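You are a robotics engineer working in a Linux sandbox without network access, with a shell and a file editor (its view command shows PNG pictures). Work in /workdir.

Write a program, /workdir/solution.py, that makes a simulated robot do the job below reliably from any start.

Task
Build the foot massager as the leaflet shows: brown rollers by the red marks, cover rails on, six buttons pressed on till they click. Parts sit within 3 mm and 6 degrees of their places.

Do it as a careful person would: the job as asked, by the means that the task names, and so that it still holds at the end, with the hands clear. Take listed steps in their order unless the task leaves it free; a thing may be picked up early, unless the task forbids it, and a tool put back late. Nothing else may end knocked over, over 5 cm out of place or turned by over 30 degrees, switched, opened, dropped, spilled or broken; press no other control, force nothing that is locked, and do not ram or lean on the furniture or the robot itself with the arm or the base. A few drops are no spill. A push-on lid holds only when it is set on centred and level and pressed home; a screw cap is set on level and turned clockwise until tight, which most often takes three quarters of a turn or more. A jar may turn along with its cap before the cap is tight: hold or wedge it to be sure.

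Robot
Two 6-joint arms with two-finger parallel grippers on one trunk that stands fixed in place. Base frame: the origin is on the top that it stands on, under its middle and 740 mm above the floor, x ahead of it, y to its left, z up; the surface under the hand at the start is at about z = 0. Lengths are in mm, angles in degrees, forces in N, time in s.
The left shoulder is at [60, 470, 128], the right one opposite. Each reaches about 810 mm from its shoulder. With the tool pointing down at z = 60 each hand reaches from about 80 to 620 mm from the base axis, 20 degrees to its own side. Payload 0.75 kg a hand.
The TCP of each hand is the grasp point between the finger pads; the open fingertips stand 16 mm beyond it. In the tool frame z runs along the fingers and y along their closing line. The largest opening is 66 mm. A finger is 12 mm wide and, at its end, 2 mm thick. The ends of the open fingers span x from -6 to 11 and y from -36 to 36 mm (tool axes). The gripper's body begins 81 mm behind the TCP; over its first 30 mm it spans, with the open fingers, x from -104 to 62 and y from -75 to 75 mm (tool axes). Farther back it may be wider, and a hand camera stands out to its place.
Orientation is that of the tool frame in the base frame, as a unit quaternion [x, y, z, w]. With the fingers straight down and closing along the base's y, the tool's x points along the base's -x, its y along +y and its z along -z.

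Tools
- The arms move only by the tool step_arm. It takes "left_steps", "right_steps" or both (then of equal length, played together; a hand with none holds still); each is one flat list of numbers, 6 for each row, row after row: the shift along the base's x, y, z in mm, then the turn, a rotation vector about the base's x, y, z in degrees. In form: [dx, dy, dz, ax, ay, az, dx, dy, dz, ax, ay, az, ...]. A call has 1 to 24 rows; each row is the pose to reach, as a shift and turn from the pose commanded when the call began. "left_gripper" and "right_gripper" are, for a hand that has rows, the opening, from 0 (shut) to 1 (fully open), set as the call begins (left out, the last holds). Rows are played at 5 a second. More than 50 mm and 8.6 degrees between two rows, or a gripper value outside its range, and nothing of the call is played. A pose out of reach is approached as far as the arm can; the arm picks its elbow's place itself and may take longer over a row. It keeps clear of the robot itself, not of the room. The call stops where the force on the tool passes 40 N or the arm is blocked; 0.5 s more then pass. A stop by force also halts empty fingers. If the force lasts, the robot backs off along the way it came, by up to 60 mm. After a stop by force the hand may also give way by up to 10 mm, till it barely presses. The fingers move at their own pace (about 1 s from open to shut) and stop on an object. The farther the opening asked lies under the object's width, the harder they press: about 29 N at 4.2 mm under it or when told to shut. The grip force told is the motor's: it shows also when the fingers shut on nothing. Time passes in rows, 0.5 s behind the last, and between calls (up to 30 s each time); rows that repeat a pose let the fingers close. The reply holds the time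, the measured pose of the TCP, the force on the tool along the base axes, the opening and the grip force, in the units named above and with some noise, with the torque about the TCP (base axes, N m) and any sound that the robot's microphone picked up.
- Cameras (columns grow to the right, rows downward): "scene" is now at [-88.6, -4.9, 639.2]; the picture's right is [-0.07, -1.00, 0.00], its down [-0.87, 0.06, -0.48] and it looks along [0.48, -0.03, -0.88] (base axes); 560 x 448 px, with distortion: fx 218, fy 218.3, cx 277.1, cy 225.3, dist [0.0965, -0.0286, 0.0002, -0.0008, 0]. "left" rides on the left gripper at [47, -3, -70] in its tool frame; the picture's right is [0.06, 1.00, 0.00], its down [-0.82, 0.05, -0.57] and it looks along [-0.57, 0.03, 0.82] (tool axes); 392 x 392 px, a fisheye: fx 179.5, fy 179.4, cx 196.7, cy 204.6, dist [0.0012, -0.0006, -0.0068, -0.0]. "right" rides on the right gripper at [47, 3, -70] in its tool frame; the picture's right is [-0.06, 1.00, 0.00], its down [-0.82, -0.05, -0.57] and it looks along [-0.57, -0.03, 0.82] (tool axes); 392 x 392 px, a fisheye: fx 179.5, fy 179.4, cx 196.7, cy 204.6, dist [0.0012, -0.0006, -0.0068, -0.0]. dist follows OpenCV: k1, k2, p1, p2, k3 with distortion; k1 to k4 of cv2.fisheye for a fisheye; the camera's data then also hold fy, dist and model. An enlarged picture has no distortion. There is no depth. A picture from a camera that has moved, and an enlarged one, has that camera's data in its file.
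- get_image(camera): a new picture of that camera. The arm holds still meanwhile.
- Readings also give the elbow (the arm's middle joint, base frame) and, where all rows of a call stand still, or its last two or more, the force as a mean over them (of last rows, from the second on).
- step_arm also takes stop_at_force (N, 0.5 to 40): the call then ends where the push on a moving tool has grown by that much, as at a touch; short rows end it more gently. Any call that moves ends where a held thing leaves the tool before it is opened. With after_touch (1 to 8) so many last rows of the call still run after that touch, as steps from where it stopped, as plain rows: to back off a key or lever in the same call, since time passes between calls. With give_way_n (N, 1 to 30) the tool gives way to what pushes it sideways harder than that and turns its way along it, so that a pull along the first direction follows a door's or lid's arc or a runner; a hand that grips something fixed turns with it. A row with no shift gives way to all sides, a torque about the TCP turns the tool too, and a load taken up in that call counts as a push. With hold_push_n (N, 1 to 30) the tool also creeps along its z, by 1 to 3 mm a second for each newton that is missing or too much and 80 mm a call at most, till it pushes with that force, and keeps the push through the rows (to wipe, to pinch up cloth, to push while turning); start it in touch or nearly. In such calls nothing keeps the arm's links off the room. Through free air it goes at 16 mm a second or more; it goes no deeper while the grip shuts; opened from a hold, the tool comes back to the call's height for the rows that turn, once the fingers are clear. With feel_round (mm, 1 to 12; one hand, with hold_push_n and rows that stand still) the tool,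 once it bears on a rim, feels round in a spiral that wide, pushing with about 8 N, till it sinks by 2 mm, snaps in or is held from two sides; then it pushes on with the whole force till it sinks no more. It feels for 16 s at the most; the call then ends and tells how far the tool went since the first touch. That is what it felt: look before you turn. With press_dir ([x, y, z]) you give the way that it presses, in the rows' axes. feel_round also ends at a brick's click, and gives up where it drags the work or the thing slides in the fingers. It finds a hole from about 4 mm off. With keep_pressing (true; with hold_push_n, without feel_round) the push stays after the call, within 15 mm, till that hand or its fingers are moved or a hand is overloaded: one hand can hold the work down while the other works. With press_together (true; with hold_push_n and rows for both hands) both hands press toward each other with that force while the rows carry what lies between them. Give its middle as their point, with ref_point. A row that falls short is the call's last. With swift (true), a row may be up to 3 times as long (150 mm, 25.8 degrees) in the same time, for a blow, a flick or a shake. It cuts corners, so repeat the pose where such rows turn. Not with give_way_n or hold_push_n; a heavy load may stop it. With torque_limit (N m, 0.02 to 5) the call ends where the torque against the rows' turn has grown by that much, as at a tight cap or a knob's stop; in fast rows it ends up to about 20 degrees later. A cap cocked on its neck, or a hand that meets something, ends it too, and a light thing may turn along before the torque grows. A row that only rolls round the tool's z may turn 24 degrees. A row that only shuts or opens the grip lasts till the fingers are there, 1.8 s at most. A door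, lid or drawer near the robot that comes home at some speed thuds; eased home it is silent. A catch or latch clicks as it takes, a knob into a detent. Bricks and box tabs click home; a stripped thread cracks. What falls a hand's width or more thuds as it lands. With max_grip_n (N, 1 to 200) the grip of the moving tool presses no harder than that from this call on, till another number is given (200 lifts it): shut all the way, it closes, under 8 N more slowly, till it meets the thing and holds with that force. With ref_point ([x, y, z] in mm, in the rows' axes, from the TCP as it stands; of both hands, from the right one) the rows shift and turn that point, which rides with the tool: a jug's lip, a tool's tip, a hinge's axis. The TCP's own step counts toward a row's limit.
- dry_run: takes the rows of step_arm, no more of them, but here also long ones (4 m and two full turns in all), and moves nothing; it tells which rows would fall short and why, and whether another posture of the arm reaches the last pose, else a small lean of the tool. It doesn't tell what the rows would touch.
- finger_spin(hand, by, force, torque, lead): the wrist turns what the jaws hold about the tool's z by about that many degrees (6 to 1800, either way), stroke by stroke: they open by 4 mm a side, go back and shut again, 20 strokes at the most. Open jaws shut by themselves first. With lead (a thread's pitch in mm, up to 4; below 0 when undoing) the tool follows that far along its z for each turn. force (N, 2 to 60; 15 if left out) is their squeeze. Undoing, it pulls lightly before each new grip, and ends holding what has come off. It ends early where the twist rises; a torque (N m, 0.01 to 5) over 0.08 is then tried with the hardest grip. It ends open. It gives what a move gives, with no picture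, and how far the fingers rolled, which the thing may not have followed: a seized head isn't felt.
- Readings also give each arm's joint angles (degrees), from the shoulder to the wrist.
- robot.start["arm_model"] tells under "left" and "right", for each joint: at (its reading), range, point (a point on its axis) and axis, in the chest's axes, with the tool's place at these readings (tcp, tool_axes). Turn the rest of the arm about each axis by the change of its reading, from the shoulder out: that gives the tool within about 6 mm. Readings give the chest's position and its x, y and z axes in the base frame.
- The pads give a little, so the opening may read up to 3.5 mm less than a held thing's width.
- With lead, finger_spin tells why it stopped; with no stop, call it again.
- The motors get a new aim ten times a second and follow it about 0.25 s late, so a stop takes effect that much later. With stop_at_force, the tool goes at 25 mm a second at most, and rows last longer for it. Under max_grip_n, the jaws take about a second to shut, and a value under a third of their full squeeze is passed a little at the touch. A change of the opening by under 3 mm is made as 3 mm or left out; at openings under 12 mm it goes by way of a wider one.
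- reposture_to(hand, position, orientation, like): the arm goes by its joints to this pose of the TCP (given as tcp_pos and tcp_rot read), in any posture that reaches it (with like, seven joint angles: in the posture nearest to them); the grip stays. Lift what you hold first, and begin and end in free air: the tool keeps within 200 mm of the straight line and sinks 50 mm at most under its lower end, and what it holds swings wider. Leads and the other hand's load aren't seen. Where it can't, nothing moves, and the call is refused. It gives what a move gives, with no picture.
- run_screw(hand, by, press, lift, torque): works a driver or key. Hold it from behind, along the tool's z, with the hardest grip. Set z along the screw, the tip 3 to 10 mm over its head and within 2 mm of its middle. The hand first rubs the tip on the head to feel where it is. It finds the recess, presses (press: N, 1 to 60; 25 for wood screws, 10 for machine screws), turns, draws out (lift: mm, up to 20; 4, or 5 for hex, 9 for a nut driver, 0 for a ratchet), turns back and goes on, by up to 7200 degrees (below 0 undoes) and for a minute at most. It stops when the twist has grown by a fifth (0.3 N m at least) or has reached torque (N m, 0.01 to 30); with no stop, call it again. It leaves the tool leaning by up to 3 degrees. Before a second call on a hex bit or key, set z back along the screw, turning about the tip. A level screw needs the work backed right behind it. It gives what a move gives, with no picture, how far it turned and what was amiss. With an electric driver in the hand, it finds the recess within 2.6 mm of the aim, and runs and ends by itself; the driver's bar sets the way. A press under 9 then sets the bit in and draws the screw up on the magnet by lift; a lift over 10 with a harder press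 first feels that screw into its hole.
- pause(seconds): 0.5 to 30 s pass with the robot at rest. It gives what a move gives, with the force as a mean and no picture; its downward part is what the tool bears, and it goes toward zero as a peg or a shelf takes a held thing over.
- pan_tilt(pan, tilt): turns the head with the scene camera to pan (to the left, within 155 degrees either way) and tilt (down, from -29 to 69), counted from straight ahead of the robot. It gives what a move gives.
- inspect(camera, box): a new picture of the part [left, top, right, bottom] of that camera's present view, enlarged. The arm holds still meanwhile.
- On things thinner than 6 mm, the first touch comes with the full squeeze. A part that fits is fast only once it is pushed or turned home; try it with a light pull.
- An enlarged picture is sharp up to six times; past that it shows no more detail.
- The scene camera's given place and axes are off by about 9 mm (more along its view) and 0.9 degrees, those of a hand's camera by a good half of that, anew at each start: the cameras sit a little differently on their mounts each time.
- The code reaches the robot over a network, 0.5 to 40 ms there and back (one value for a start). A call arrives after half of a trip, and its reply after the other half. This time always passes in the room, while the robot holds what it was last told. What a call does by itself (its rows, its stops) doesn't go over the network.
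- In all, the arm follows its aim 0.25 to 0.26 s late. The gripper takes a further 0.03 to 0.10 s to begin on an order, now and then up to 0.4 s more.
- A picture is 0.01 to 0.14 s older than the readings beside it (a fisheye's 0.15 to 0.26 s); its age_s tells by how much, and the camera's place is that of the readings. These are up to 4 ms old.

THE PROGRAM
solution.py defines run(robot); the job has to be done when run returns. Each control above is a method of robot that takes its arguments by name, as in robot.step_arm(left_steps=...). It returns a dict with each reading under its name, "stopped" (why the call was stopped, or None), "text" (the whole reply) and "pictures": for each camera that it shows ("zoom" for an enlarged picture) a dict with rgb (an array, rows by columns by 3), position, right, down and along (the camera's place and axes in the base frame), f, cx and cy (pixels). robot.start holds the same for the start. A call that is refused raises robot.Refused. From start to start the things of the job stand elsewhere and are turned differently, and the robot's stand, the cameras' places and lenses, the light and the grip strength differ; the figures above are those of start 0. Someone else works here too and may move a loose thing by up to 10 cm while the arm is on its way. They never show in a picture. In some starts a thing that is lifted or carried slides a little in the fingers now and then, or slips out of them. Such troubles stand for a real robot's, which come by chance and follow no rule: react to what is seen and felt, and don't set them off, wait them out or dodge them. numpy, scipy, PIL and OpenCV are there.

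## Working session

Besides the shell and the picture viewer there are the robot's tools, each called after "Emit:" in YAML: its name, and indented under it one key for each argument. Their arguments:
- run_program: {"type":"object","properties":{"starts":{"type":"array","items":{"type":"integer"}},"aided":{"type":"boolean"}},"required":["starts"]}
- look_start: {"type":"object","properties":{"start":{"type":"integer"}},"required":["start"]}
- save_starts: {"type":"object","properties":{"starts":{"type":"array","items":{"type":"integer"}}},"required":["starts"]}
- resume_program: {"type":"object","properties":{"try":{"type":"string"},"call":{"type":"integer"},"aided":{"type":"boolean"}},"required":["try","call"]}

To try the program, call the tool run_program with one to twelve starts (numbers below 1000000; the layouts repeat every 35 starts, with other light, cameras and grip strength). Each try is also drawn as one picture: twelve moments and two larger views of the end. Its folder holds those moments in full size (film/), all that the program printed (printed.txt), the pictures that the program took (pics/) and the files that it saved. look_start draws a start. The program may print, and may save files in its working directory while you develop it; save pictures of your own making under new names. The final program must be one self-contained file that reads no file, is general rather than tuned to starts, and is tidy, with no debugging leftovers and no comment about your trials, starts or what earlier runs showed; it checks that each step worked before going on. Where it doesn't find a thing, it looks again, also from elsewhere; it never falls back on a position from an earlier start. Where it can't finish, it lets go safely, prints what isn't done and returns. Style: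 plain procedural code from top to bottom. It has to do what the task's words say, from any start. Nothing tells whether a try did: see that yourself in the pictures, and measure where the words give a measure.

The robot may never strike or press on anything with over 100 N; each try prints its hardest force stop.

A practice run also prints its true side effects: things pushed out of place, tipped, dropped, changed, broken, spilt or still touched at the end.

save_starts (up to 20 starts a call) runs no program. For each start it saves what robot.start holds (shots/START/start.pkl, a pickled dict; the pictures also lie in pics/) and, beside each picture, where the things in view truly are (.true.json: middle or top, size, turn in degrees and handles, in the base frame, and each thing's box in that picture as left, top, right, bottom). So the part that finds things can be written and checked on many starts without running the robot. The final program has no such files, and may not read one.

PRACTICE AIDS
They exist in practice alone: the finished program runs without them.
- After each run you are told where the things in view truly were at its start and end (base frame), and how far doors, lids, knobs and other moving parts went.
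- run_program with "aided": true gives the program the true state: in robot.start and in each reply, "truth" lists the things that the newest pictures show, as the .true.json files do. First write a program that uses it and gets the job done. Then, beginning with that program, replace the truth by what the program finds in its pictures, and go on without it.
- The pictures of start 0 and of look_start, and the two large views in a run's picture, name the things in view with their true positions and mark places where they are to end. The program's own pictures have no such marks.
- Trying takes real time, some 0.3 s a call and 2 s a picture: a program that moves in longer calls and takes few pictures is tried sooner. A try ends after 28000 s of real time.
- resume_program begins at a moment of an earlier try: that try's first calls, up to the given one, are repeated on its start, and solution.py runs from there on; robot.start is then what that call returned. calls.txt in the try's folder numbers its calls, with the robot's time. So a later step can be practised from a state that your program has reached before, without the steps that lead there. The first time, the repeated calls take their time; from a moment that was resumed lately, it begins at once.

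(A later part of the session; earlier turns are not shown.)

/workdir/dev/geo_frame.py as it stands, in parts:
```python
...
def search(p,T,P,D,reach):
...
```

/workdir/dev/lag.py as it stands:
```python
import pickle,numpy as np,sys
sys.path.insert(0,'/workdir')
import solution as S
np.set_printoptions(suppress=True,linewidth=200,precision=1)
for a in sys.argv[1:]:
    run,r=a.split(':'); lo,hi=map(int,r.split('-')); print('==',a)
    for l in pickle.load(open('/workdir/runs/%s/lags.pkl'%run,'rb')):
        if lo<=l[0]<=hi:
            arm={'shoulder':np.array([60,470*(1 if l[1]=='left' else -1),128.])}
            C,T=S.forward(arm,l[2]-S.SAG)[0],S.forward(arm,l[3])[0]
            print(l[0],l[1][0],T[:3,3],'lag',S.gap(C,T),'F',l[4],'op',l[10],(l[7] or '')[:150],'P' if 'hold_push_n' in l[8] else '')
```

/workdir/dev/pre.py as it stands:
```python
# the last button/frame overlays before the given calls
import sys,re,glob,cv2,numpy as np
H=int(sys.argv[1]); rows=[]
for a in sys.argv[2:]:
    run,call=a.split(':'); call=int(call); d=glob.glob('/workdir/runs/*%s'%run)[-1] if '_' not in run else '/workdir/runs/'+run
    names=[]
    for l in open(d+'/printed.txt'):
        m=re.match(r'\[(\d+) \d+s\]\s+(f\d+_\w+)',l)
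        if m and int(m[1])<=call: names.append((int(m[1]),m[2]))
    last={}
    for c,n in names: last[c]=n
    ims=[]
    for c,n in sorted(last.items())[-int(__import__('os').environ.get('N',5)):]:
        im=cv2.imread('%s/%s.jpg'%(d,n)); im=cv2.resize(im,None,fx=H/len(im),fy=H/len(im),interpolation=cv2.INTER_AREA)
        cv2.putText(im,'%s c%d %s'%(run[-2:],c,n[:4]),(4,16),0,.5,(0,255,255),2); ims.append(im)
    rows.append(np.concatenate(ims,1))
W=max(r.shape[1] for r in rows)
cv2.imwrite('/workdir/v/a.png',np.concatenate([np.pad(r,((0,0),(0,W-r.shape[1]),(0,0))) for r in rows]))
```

View /workdir/v/a.png

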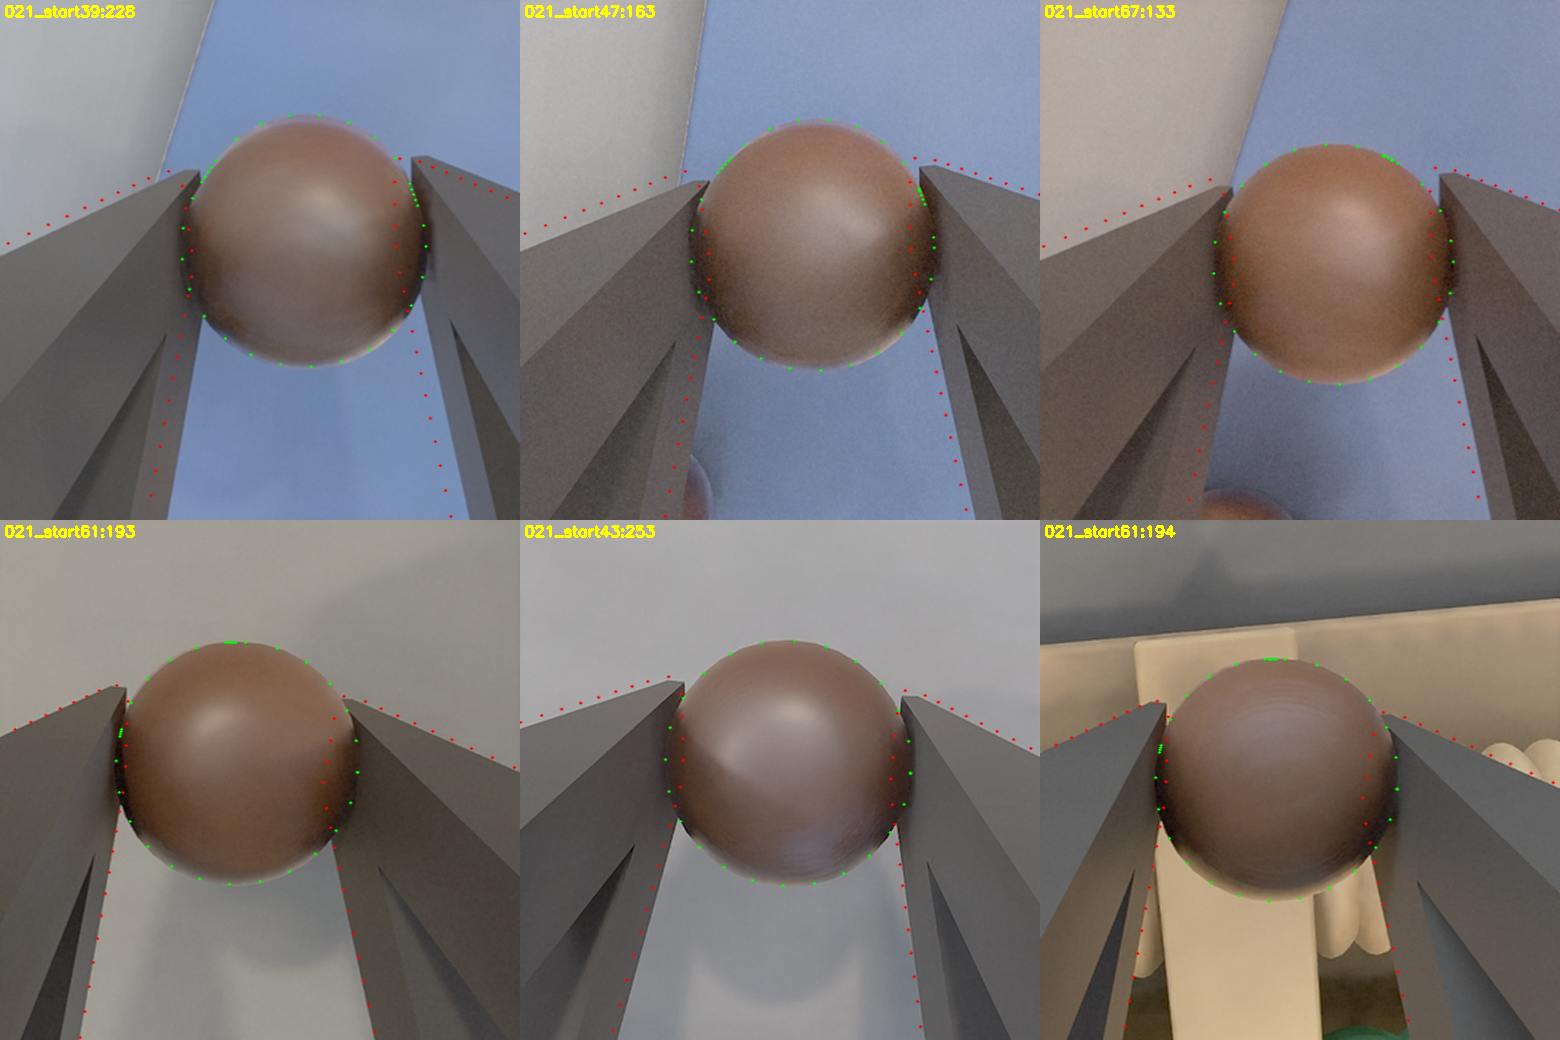

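```bash
cd /workdir; for r in 015_start2 015_start40 016_start5 016_start26 017_start7 018_start7 019_start12 019_start5; do echo == $r; awk '/TAKE button/{b=1} b' runs/$r/printed.txt | grep "lower\|press\|fit_on\|set_down" | sed 's/  */ /g; s/\[ /[/g' | awk '/set_down/{skip=1; p=""; next} /fit_on/{print p, "=>", $NF; p=""; next} {p=p" | "$3" "$4" "$5" "$6}' | cut -c1-220; done
```

```text
== 015_start2
== 015_start40
== 016_start5
== 016_start26
== 017_start7
 | lower [-0.89 0.37 0.08 | [-0.85 0.38 -0.82] [-0.64 | [-1.24 0.48 -1.61] [-1.19 | [-1.24 0.47 -1.61] [-2.77 | [-1.2 0.49 -1.62] [-2.4 | [-1.2 0.6 -1.62] [-3.12 | [-1.05 0.57 -1.64] [-3.57 | [-1.07 0.7 -1.63] [-4.41 | [
 | lower [0.46 -0.2 -0.41 | [0.96 0.32 -0.79] [0.55 | [0.97 0.11 -2.58] [-0.09 | [1.08 0.62 -2.68] [-0.29 | [1.22 1.35 -2.68] [1.02 | [1.36 2.16 -2.78] [1.18 | [1.68 2.99 -2.76] [1.18 | [1.81 3.3 -2.77] [0.36 | [1.76 4.4
 | lower [0.04 0.17 0.26 | [-0.65 0.84 -1.14] [0.73 | [-1.06 0.61 -3.93] [1.05 | [-0.49 1.74 -4.57] [2.65 | [-0.06 2.35 -4.68] [3.41 | [0.16 2.66 -4.69] [0.15 | [0.29 3.16 -4.8 ] | [0.94 4.08 -5.03] [1.98 | [1.39 4.79 -4
 | lower [-0.1 -1.01 -1.26 | [0.17 -0.53 -1.81] [2.76 | [0.2 -0.03 -1.92] [0.91 | [0.33 0.27 -2.03] [0.36 | [0.69 1.08 -2.26] [1.6 | [0.95 1.68 -2.28] [2.13 | [1.1 1.87 -2.32] [3.21 | [1.45 2.27 -2.24] [2.83 | [1.55 2.59
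 | lower [0.04 0.58 0.32 | [-0.83 1.08 -0.96] [1.31 | [-1.19 1.37 -3.09] [0.74 | [-1.38 1.36 -3.99] [0.94 | [-1.37 1.35 -5.68] [-1.1 | [-1.46 1.45 -5.98] [-0.54 | [-1.59 1.66 -7.25] [-0.32 | [-1.05 2.18 -7.73] [0.99 | [-
 | lower [1.38 0.3 -0.24 | [1.57 0.49 -1.75] [4.47 | [1.48 0.6 -2.66] [4. | [1.47 0.28 -3.16] [1.78 | [1.47 0.09 -3.26] [0.27 | [1.98 -0.1 -4.07] [0.66 | [1.98 -0.1 -4.17] [1.28 | [1.91 -0.12 -4.2 ] | [2.02 -0.13 -4.22] 
== 018_start7
== 019_start12
== 019_start5
 | lower [1.22 0.99 3.49 | press False [3.46 5.62 => False
 | lower [0.1 0.75 -1.71 | press True [-1.2 0.77 => True
 | lower [0.8 0.25 7.03 | lower [-0.37 0.31 -0.33 | press True [-1.47 0.99 => True
 | lower [0.74 0.81 5.41 | lower [0.79 1.2 5.37 | lower [0.62 0.74 5.84 | lower [0.27 0.45 11.19 | lower [-0.11 1.05 5.42 | lower [0.84 1.21 5.34 | lower [0.82 0.36 5.57 => False
 | lower [-1.05 -1.06 7.13 | lower [0.53 0.43 0.23 | press True [-0.25 3.99 => True
 | lower [1.97 -1.66 0.26 | press False [-10.59 -12.48 | lower [1.76 -2.24 0.01 | press False [-10.17 -12. | lower [0.83 -0.92 0.02 | press False [-11.05 -11.81 | lower [1.74 -0.02 6.27 | lower [0.21 -0.08 9.28 | lower [
 | lower [0.82 -1.3 6.72 | lower [0.37 0.4 0.12 | press True [-5.76 5.17 => True
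 | lower [1.44 1.14 9.64 | lower [1.76 -0.33 9.95 | lower [0.07 1.4 10.32 | lower [0.97 -0.94 2.29 | press True [-3.76 -4.87 => True
 | lower [1.17 0.44 0.03 | press True [2.13 -1.46 => True
```

```bash
cd /workdir; sed 's/  */ /g; s/\[ /[/g' runs/021_start54/printed.txt | awk -F'[][ ]' -v lo=728 -v hi=1010 '{n=$2+0; if (n>=lo && n<=hi) print}' | grep -v "EMPTY" | sed 's/ -*0\. -*0\. -*0\. *\]/]/' | cut -c1-100 | head -120
```

```text
[728 1094s] SOUND ['heard: snap']
[728 1094s] press True [-0.41 1.56 0.4 ] [-2.68 2.49 9.12]
[732 1100s] f172_button (347.5 97.5 54.1|6 0) moved [-0.36 -0.93 -1.68] agr 1.08
[732 1100s] sits True
[732 1100s] fit_on -> True
[732 1100s] TAKE button (370.1 -407.0 9.0|0 0)
[739 1116s] f173_button (367.7 -404.5 9.5|4 0) moved [-2.39 2.55 0.5] agr 0.86
[739 1116s] f174_button (367.8 -404.8 8.9|-90 32) moved [-2.24 2.23 -0.09 25.07 25.07 -87.44] agr 1.
[742 1122s] f175_button (369.1 -403.5 9.1|-90 32) moved [1.26 1.26 0.22] agr 1.18
[747 1130s] settle False [0.76 -0.57 1.24 -0.05 -0.29 -0.19]
[751 1135s] f176_button (5.5 0.8 6.3|-0 157) moved [2.11 0.81 -3.05] agr 1.06
[751 1135s] held True (5.5 0.8 6.3|-0 157) open 19.7
[751 1135s] take -> ('right', 'relay', 'cost 4.7', 'tilt 9', 'open', 19.7)
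[756 1145s] f177_button (5.4 0.8 6.4|-0 157) moved [-0.04 0.03 0.05] agr 1.13
[756 1145s] held True (5.5 0.8 6.3|-0 157) open 19.7
[760 1152s] lower [1.12 1.78 6.93 0.35 -0.4 -0.26] [0.63 -1.24 11.46]
[763 1159s] set_down -> False False
[772 1167s] f178_frame (332.8 7.3 -1.8|-11 90) moved [5.28 -2.7 -1.85 0.13 -0.38 1.34] agr 0.74 sh 0
[772 1167s] survey True [('rai', 484, 0), ('but', 74, 103), ('but', 463, -116)]
[772 1167s] TAKE button (74.3 103.7 9.0|0 0)
[777 1182s] f179_button (74.7 101.0 8.3|-162 0) moved [0.39 -2.69 -0.71] agr 1.26
[777 1182s] f180_button (75.0 101.0 7.7|0 0) moved [0.76 -2.73 -1.33] agr 1.26
[780 1190s] f181_button (74.6 101.1 7.9|60 0) moved [-0.43 0.11 0.24] agr 1.35
[785 1196s] settle False [-0.14 0.21 8.65 0.12 0.34 -0.05]
[790 1208s] take -> None
[797 1212s] f182_frame (332.8 7.3 -1.9|-11 90) moved [5.3 -2.71 -1.89 0.12 -0.39 1.35] agr 0.74 sh 0
[797 1212s] survey True [('rai', 484, 0), ('but', 74, 101), ('but', 463, -116)]
[797 1212s] TAKE button (463.6 -116.2 9.0|0 0)
[801 1225s] f183_button (472.1 -120.1 2.4|65 0) moved [8.51 -3.88 -6.6] agr 0.04
[801 1225s] f184_button (472.0 -120.1 2.4|0 0) moved [8.4 -3.84 -6.61] agr 0.04
[801 1225s] take -> None
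[808 1231s] f185_frame (332.8 7.3 -1.9|-11 90) moved [5.3 -2.71 -1.87 0.13 -0.39 1.35] agr 0.74 sh 0
[808 1231s] survey True [('rai', 484, 0), ('but', 74, 103), ('but', 463, -116)]
[808 1231s] TAKE button (74.3 103.7 9.0|0 0)
[813 1246s] f186_button (74.8 100.8 8.3|-32 0) moved [0.51 -2.89 -0.73] agr 1.29
[813 1246s] f187_button (75.1 100.8 7.8|0 0) moved [0.83 -2.98 -1.18] agr 1.26
[816 1254s] f188_button (74.6 101.4 8.0|-122 0) moved [-0.48 0.65 0.16] agr 1.35
[821 1259s] settle False [0.97 -0.76 9.82 0.13 0.14 0.01]
[826 1272s] take -> None
[833 1276s] f189_frame (332.8 7.3 -1.9|-11 90) moved [5.31 -2.71 -1.88 0.13 -0.39 1.35] agr 0.74 sh 
[833 1276s] survey True [('rai', 484, 0), ('but', 74, 101), ('but', 463, -116)]
[833 1276s] TAKE button (463.6 -116.2 9.0|0 0)
[837 1289s] f190_button (471.5 -120.5 3.8|48 0) moved [7.82 -4.25 -5.16] agr 0.04
[837 1289s] f191_button (471.6 -120.7 3.7|0 0) moved [7.98 -4.47 -5.32] agr 0.04
[837 1289s] take -> None
[844 1295s] f192_frame (332.7 7.3 -1.8|-11 90) moved [5.21 -2.7 -1.77 0.14 -0.36 1.34] agr 0.74 sh 0
[844 1295s] survey True [('rai', 484, 0), ('but', 74, 101), ('but', 463, -116)]
[844 1295s] TAKE button (74.3 101.2 9.0|0 0)
[849 1310s] f193_button (74.8 100.9 8.3|-51 0) moved [0.56 -0.33 -0.68] agr 1.26
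[849 1310s] f194_button (75.3 100.9 7.9|0 0) moved [1.01 -0.31 -1.06] agr 1.26
[852 1318s] f195_button (74.4 101.3 8.1|-2 0) moved [-0.92 0.44 0.14] agr 1.35
[857 1324s] settle False [0.92 0.96 7.17 0.45 0.38 -0.07]
[862 1335s] take -> None
[869 1340s] f196_frame (332.8 7.3 -1.9|-11 90) moved [5.31 -2.71 -1.88 0.13 -0.39 1.34] agr 0.75 sh 
[869 1340s] survey True [('rai', 484, 0), ('but', 74, 101), ('but', 463, -116)]
[869 1340s] TAKE button (463.6 -116.2 9.0|0 0)
[873 1352s] f197_button (471.3 -120.1 5.1|-62 0) moved [7.67 -3.84 -3.9] agr 0.04
[873 1352s] f198_button (470.9 -120.2 5.4|0 0) moved [7.26 -3.91 -3.61] agr 0.04
[873 1352s] take -> None
[880 1358s] f199_frame (332.8 7.3 -1.8|-11 90) moved [5.28 -2.71 -1.84 0.11 -0.38 1.35] agr 0.74 sh 
[880 1358s] survey True [('rai', 484, 0), ('but', 74, 101), ('but', 463, -116)]
[880 1358s] TAKE button (74.3 101.2 9.0|0 0)
[885 1374s] f200_button (74.6 101.1 8.8|-113 0) moved [0.38 -0.14 -0.16] agr 1.29
[885 1374s] f201_button (75.0 101.0 8.3|0 0) moved [0.74 -0.21 -0.67] agr 1.26
[888 1382s] f202_button (74.3 100.6 7.6|-135 0) moved [-0.75 -0.35 -0.73] agr 1.28
[893 1389s] settle False [1.02 0.35 0.92 0.04 -0.03 -0.2 ]
[897 1394s] f203_button (2.6 0.0 10.6|0 165) moved [-0.25 0.04 1.76] agr 1.18
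[897 1394s] held True (2.6 0.0 10.6|0 165) open 19.4
[897 1394s] take -> ('left', 'direct', 'cost 2.3', 'tilt 16', 'open', 19.4)
[900 1401s] f204_button (4.0 -0.2 8.8|0 165) moved [1.36 -0.19 -1.79] agr 0.78
[900 1401s] held True (2.6 0.0 10.6|0 165) open 19.4
[901 1401s] f205_frame (329.9 8.3 -0.6|-11 90) moved [-2.84 1.02 1.25 0.29 0.42 -0.21] agr 0.74 sh 0
[903 1404s] f206_button (2.4 0.1 11.0|0 165) moved [-0.24 0.08 0.43] agr 0.86
[903 1404s] held True (2.6 0.0 10.6|0 165) open 19.4
[904 1404s] f207_frame NOT FOUND
[913 1414s] f208_frame (332.8 7.3 -1.9|-11 90) moved [5.31 -2.71 -1.88 0.13 -0.39 1.35] agr 0.74 sh 
[913 1414s] survey True [('rai', 484, 0), ('but', 463, -116)]
[916 1426s] f209_button (3.8 -0.1 8.8|-0 165) moved [1.19 -0.16 -1.78] agr 0.81
[916 1426s] held True (2.6 0.0 10.6|0 165) open 19.4
[917 1426s] f210_frame (329.8 8.3 -1.1|-11 90) moved [-2.98 1.02 0.77 0.54 0.52 -0.15] agr 0.75 sh 0
[919 1428s] f211_button (2.1 0.1 11.1|0 165) moved [-0.51 0.01 0.54] agr 0.85
[919 1428s] held True (2.6 0.0 10.6|0 165) open 19.4
[920 1428s] f212_frame NOT FOUND
[929 1438s] f213_frame (332.8 7.3 -1.9|-11 90) moved [5.3 -2.7 -1.89 0.14 -0.38 1.35] agr 0.74 sh 0.
[929 1438s] survey True [('rai', 481, -4)]
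[932 1450s] f214_button (3.6 -0.2 8.8|-0 165) moved [1.05 -0.19 -1.8] agr 0.79
[932 1450s] held True (2.6 0.0 10.6|0 165) open 19.4
[933 1450s] f215_frame (329.9 8.2 -0.8|-11 90) moved [-2.85 0.88 1.11 0.46 0.5 -0.2 ] agr 0.76 sh 0.
[935 1452s] f216_button (2.0 0.1 11.0|0 165) moved [-0.6 0.11 0.42] agr 0.84
[935 1452s] held True (2.6 0.0 10.6|0 165) open 19.4
[936 1452s] f217_frame NOT FOUND
[945 1463s] f218_frame (332.7 7.3 -1.8|-11 90) moved [5.21 -2.69 -1.75 0.14 -0.37 1.34] agr 0.74 sh 
[945 1463s] survey True [('rai', 481, -4)]
[948 1474s] f219_button (3.5 -0.1 8.7|-0 165) moved [0.91 -0.18 -1.86] agr 0.79
[948 1474s] held True (2.6 0.0 10.6|0 165) open 19.4
[949 1474s] f220_frame (329.9 8.2 -0.8|-11 90) moved [-2.77 0.85 0.95 0.6 0.52 -0.19] agr 0.75 sh 0.
[951 1477s] f221_button (1.7 0.0 11.2|0 165) moved [-0.91 -0.03 0.6] agr 0.84
[951 1477s] held True (2.6 0.0 10.6|0 165) open 19.4
[952 1477s] f222_frame (329.8 7.9 -1.1|-11 90) moved [-0.16 -0.3 -0.32 0.23 -0.1 0. ] agr 0.71 sh 0.
[955 1481s] settle True [-0.2 0.33 -0.71 0.37 0.18 0.05]
[966 1512s] press False [6.66 -2.3 1.99] [3.06 -1.71 19.29]
[967 1516s] fit_on -> False
[971 1521s] f223_button (2.4 -0.0 8.5|-0 165) moved [-0.24 -0.07 -2.07] agr 1.03
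[971 1521s] held True (1.5 0.3 10.1|0 165) open 19.4
[975 1528s] lower [0.37 0.3 0.24 -0.99 0.23 -0.6 ] [0.01 0.27 2.13]
[978 1533s] set_down -> True (130.0 119.2 9.0|0 0)
[978 1533s] TAKE button (130.0 119.2 9.0|0 0)
[984 1546s] f224_button (128.9 119.0 8.6|100 0) moved [-1.11 -0.22 -0.39] agr 0.97
[984 1546s] f225_button (129.1 119.7 8.4|0 0) moved [-0.92 0.54 -0.61] agr 1.26
[987 1552s] f226_button (128.6 118.5 7.5|63 0) moved [-0.51 -1.18 -0.88] agr 1.18
[992 1559s] settle False [0.1 0.29 1.21 -0.76 0.08 -0.21]
[996 1564s] f227_button (3.0 0.1 10.1|-0 165) moved [0.15 0.05 0.9] agr 1.12
[996 1564s] held True (3.0 0.1 10.1|-0 165) open 19.4
[996 1564s] take -> ('left', 'direct', 'cost 2.3', 'tilt 14', 'open', 19.4)
[999 1570s] f228_button (3.6 0.2 9.6|-0 165) moved [0.51 0.12 -0.58] agr 0.80
[999 1570s] held True (3.0 0.1 10.1|-0 165) open 19.4
[1000 1570s] f229_frame (328.6 9.4 -1.5|-10 90) moved [-1.17 1.56 -0.34 0.12 0.08 0.65] agr 0.76 sh 
[1002 1572s] f230_button (2.7 0.0 10.7|-0 165) moved [-0.33 -0.03 0.53] agr 0.85
[1002 1572s] held True (3.0 0.1 10.1|-0 165) open 19.4
[1003 1572s] f231_frame (328.9 9.0 -1.6|-10 90) moved [0.25 -0.37 -0.13 -0.01 0. -0.04] agr 0.72 sh 
```

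```bash
cd /workdir; python3 dev/lag.py 021_start54:757-762 021_start54:779-790 021_start54:887-895 021_start47:892-901; sed -n 757,760p runs/021_start54/calls.txt;  N=3 python3 dev/pre.py 400 021_start54:780 021_start54:904
```

```text
== 021_start54:757-762
757 r [78.6 89.1 16.5] lag [-2.9 -2.6 -7.4 -0.6  0.1  0.2] F [0.4 1.5 2. ] op 19.7  
758 r [78.5 89.  16. ] lag [-3.1 -2.9 -9.2 -0.7 -0.2  0.1] F [ 0.2 -2.9  7.7] op 19.7  
759 r [78.5 90.  15.8] lag [ -3.9  -4.1 -11.1  -1.    0.1   0.3] F [ 0.4 -2.4  8.4] op 19.7  
760 r [78.6 90.7 15.5] lag [ -4.8  -5.8 -13.   -1.4   0.1   0.2] F [ 0.6 -1.2 11.5] op 19.7  
761 r [78.6 90.7 15.5] lag [-1.  -1.7 -5.1 -0.5  0.  -0. ] F [ 0.1 -6.5  3.3] op 19.7  
762 r [78.3 90.8 15.5] lag [-0.7 -1.8 -5.1 -0.6 -0.1 -0. ] F [0.4 3.6 0.9] op 25.8  
== 021_start54:779-790
779 l [67.  85.7 48.4] lag [ 0.1  3.  -5.   0.5  0.1  0.2] F [-0.2 -1.2  2.5] op 32.5  
781 l [66.9 86.2 30.4] lag [ -1.8   2.5 -11.7   0.8  -0.2   0.4] F [-0.3 -0.9  2.2] op 32.5  
782 l [66.9 86.3 30.1] lag [ -1.    2.8 -18.3   0.4  -0.9   0.5] F [0.1 0.2 1.5] op 32.5  
783 l [66.8 86.5 30. ] lag [ -0.9   2.8 -24.7  -0.1  -1.5   0.5] F [-0.5 -0.8  1.9] op 32.5  
784 l [66.7 86.3 29.8] lag [ -0.7   3.1 -30.8  -0.6  -2.    0.6] F [ 0.4 -1.4  1.5] op 32.5  
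785 l [66.7 86.4 29.6] lag [ -0.5   3.3 -36.7  -1.   -2.5   0.7] F [0.6 0.  2.2] op 32.5  
786 l [65.6 89.9 51.3] lag [  0.6  -1.6 -25.6  -2.8  -2.3   0.5] F [-0.5  0.5 -2.7] op 32.5  
787 l [65.5 89.7 52.5] lag [  0.7  -1.4 -26.8  -2.8  -2.3   0.5] F [-0.1  1.2 -2.9] op 0.0  
788 l [64.8 91.9 76.9] lag [  0.2  -0.8 -27.4  -2.6  -2.5   0.4] F [-0.6  2.  -2.7] op 0.0  
789 l [64.9 91.6 77.3] lag [  0.1  -0.5 -27.8  -2.3  -2.5   0.4] F [-0.1  1.  -1.9] op 26.1  
790 l [ 65.   90.6 137.1] lag [  0.8   0.8 -24.5  -2.8  -2.3   0.6] F [-0.3 -0.3 -3.5] op 26.1  
== 021_start54:887-895
887 l [66.6 89.6 45. ] lag [-2.   2.4 -3.3  0.5 -0.3 -0. ] F [ 0.3 -1.1  2.2] op 33.1  
889 l [66.  89.3 19.3] lag [-1.6  2.5 -3.2  0.5 -0.2  0.2] F [ 0.1 -2.1  6.5] op 32.8  
890 l [65.9 89.3 19.3] lag [-3.   2.  -3.8  0.3 -0.1  0.4] F [ 1.1 -0.9  8. ] op 32.8  
891 l [65.9 89.3 19.3] lag [-3.7  1.7 -4.4  0.2 -0.1  0.5] F [ 1.4  1.2 10.8] op 32.8  
892 l [66.  89.3 19.3] lag [-4.5  1.3 -5.1  0.4  0.1  0.6] F [ 1.9 -0.2 13.4] op 32.8  
893 l [66.  89.3 19.3] lag [-5.2  1.  -5.6  0.3  0.1  0.8] F [ 1.9  2.3 14. ] op 32.8  
894 l [66.1 89.4 19.4] lag [-1.2  1.4 -2.7  0.4 -0.1  0. ] F [0.4 1.2 7.4] op 32.8  
895 l [65.9 89.4 19.4] lag [-1.   1.4 -2.7  0.3 -0.   0.1] F [0.1 0.8 5.8] op 19.4  
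== 021_start47:892-901
892 r [ 58.2 -97.7  46.2] lag [-0.3 -4.  -7.4 -1.2  0.2 -0.1] F [-0.3  0.9  2.1] op 32.8  
894 r [ 58.3 -98.2  24.6] lag [  0.   -4.2 -10.6  -1.1   0.3   0. ] F [-0.8  0.6  3. ] op 32.8  
895 r [ 58.3 -98.3  24.4] lag [ -0.8  -5.6 -16.4  -1.1  -0.5   0.2] F [-0.1  0.5  2.5] op 32.8  
896 r [ 58.3 -98.4  24.3] lag [ -1.   -6.9 -22.   -0.9  -1.1   0.4] F [-0.5  0.8  1.6] op 32.8  
897 r [ 59.5 -99.5  19.1] lag [ -2.5  -7.1 -22.3  -0.8  -1.2   0.4] F [0.2 0.7 1.9] op 32.8  
898 r [ 59.5 -99.7  18.8] lag [ -4.3  -7.2 -24.   -0.7  -1.    0.3] F [0.3 0.6 1.5] op 32.8  
899 r [  61.7 -100.3   27.7] lag [ -2.6  -1.5 -12.6   1.   -1.    0.3] F [-1.2 -0.2 -4.1] op 32.8  
900 r [ 62.  -99.1  30.3] lag [ -2.9  -2.7 -15.2   0.8  -1.1   0.3] F [ 0.   0.3 -2.4] op 0.0  
901 r [ 64.2 -98.6  40.8] lag [ -2.6  -2.2 -13.5   0.8  -0.9   0.2] F [-0.1 -1.  -3.8] op 0.0  
757 1148.4 s step_arm
758 1149.7 s step_arm
759 1151.0 s step_arm
760 1152.4 s step_arm
```

View /workdir/v/a.png

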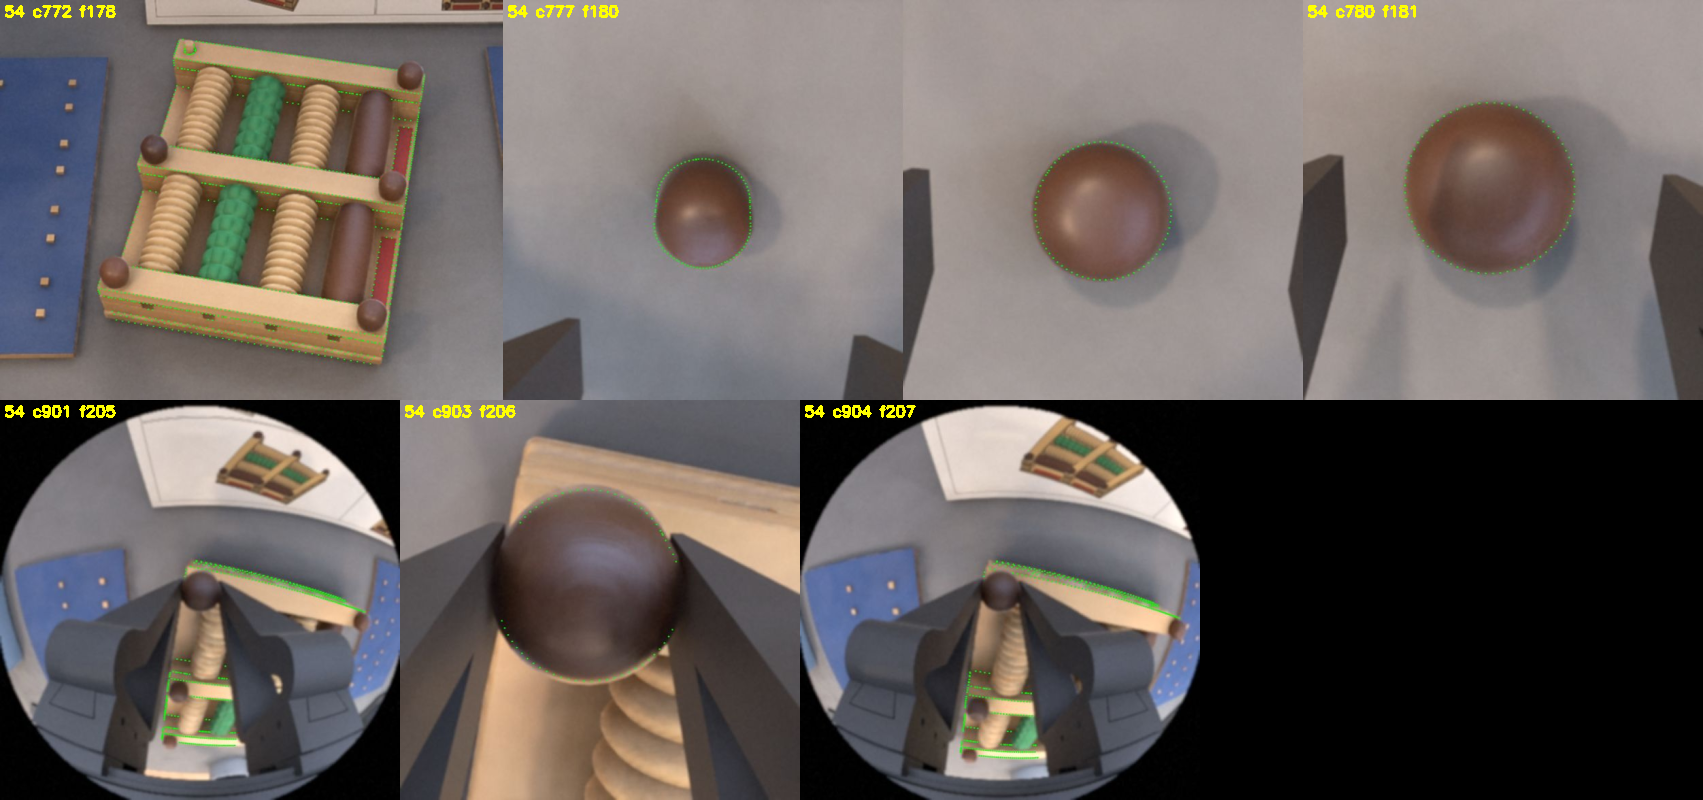

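```bash
cd /workdir; cat > dev/lows.py <<'E'
import re,sys,pickle,numpy as np
np.set_printoptions(suppress=True,linewidth=200,precision=1,formatter={'float':lambda x:'%4.1f'%x})
for run in sys.argv[1:]:
    seq=[]
    for l in open('/workdir/runs/%s/printed.txt'%run):
        m=re.search(r'TAKE (\w+)',l)
        if m: kind=m[1]; seq=[]
        m=re.search(r'take -> \(.(\w).*tilt (\d+)',l)
        if m: who=m[1]+m[2]
        m=re.search(r'\[(\d+) (\d+)s\]\s+lower \[(.*?)\] \[(.*?)\]',l)
        if m: seq.append((m[1],np.array(m[3].split(),float)))
        if 'fit_on ->' in l and kind!='button':
            if len(seq)>1 or 'False' in l: print(run[-2:],kind,who,l.split()[-1],' | '.join('%s %s y%.1f'%(c,e[:3],e[5]) for c,e in seq))
            else: print(run[-2:],kind,'ok',end='; ') if 0 else None
            seq=[]
E
python3 dev/lows.py 021_start39 021_start43 021_start47 021_start54 021_start61 021_start67
```

```text
39 green l0 True 268 [ 0.5  0.1  6.4] y-0.0 | 285 [ 0.2  0.1  6.5] y-0.0 | 299 [ 0.3  0.6  5.7] y-0.0 | 319 [ 1.4  0.5  5.9] y-0.0 | 334 [ 1.7  0.7  0.1] y-0.2
39 green r7 True 371 [ 0.8 -0.5  4.7] y-0.0 | 391 [ 0.4 -0.8 -0.1] y0.1
39 ribbed r7 True 463 [ 0.6  0.0  6.8] y-0.1 | 480 [ 1.1 -2.0 -0.1] y0.1
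39 rail l1 True 520 [ 0.6 -0.2 20.8] y-0.2 | 537 [ 1.1 -0.9 21.9] y-0.0 | 558 [-0.1  0.1  0.4] y0.2
39 rail r7 True 594 [ 0.5  0.9 21.3] y-0.0 | 612 [ 0.1 -0.3  0.1] y-0.1
39 rail l23 False 650 [ 0.8 -0.1 20.4] y0.1 | 670 [ 1.1  1.2  4.1] y0.6
39 rail l5 False 
39 rail l1 False 
39 rail l1 True 827 [ 0.5 -0.7 22.5] y-0.1 | 849 [ 0.8  0.7  0.6] y0.2
43 ribbed r0 False 
43 green l10 False 302 [-0.1 -0.1  5.2] y0.0 | 319 [-0.6  0.6  9.3] y-0.1 | 340 [-0.8  0.3  9.1] y-0.3 | 362 [ 0.4  0.6  5.7] y0.2 | 379 [-0.7  0.3  3.0] y0.0
43 green l0 True 426 [-0.1 -0.7  5.5] y-0.4 | 444 [ 0.4  0.6  0.3] y0.1
43 ribbed l1 True 518 [ 0.7  0.8  6.2] y0.1 | 541 [ 0.7 -0.2  0.2] y-0.1
43 rail l1 True 653 [ 0.1  0.3  5.6] y0.4 | 679 [-0.8 -0.6  0.3] y0.2
47 ribbed l0 True 200 [ 2.2 -0.5  9.2] y-0.0 | 228 [-0.4 -1.0  0.3] y-0.1
47 ribbed l0 True 344 [ 1.5 -0.0  8.5] y-0.1 | 369 [ 0.2  0.3  0.5] y0.3
47 ribbed r16 False 
47 rail r1 True 475 [-0.1  0.7 22.3] y-0.0 | 488 [ 0.5  0.6 22.5] y0.1 | 504 [ 0.4  0.9 22.7] y0.2 | 516 [ 0.5  1.4 23.5] y-0.1 | 529 [ 0.1  0.9 23.4] y-0.2 | 549 [-0.1 -0.2  1.9] y0.0
47 rail l30 True 645 [-0.4 -0.6 16.0] y-0.0 | 670 [ 1.2  0.4 -0.4] y0.9
54 rail l25 True 479 [ 0.1 -0.0 19.0] y0.3 | 491 [ 0.5 -0.3 20.1] y0.5 | 501 [ 0.3 -0.8 20.1] y0.5 | 518 [ 0.9 -0.8 21.5] y0.5 | 541 [ 0.2 -0.2  0.3] y0.2
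61 ribbed l0 True 158 [-0.3  0.1  6.7] y-0.0 | 177 [-0.4  0.3  0.5] y-0.2
61 ribbed r1 True 211 [-0.3 -0.1  8.7] y0.1 | 228 [-0.1  0.1  0.4] y0.1
61 green r0 True 258 [-0.4  1.3 16.2] y0.1 | 273 [-0.4 -0.2  0.7] y-0.1
61 green l7 True 305 [ 0.1 -0.0 16.9] y-0.7 | 318 [ 0.7 -0.9 16.9] y-0.1 | 334 [-0.4  0.1  0.0] y-0.0
67 ribbed l1 True 293 [-0.6 -0.7  0.7] y-0.1 | 313 [-0.3 -0.6  0.9] y-0.6
67 ribbed r11 False 
67 ribbed r15 True 377 [ 0.5  0.1  2.7] y-0.1 | 393 [ 0.8 -0.8 13.5] y-0.1 | 410 [ 1.2 -0.9 13.5] y-0.2 | 429 [ 0.1  0.3  0.1] y-0.2
67 rail l1 True 467 [ 0.5 -1.5 21.6] y0.3 | 488 [ 0.0  0.5  0.7] y-0.1
```

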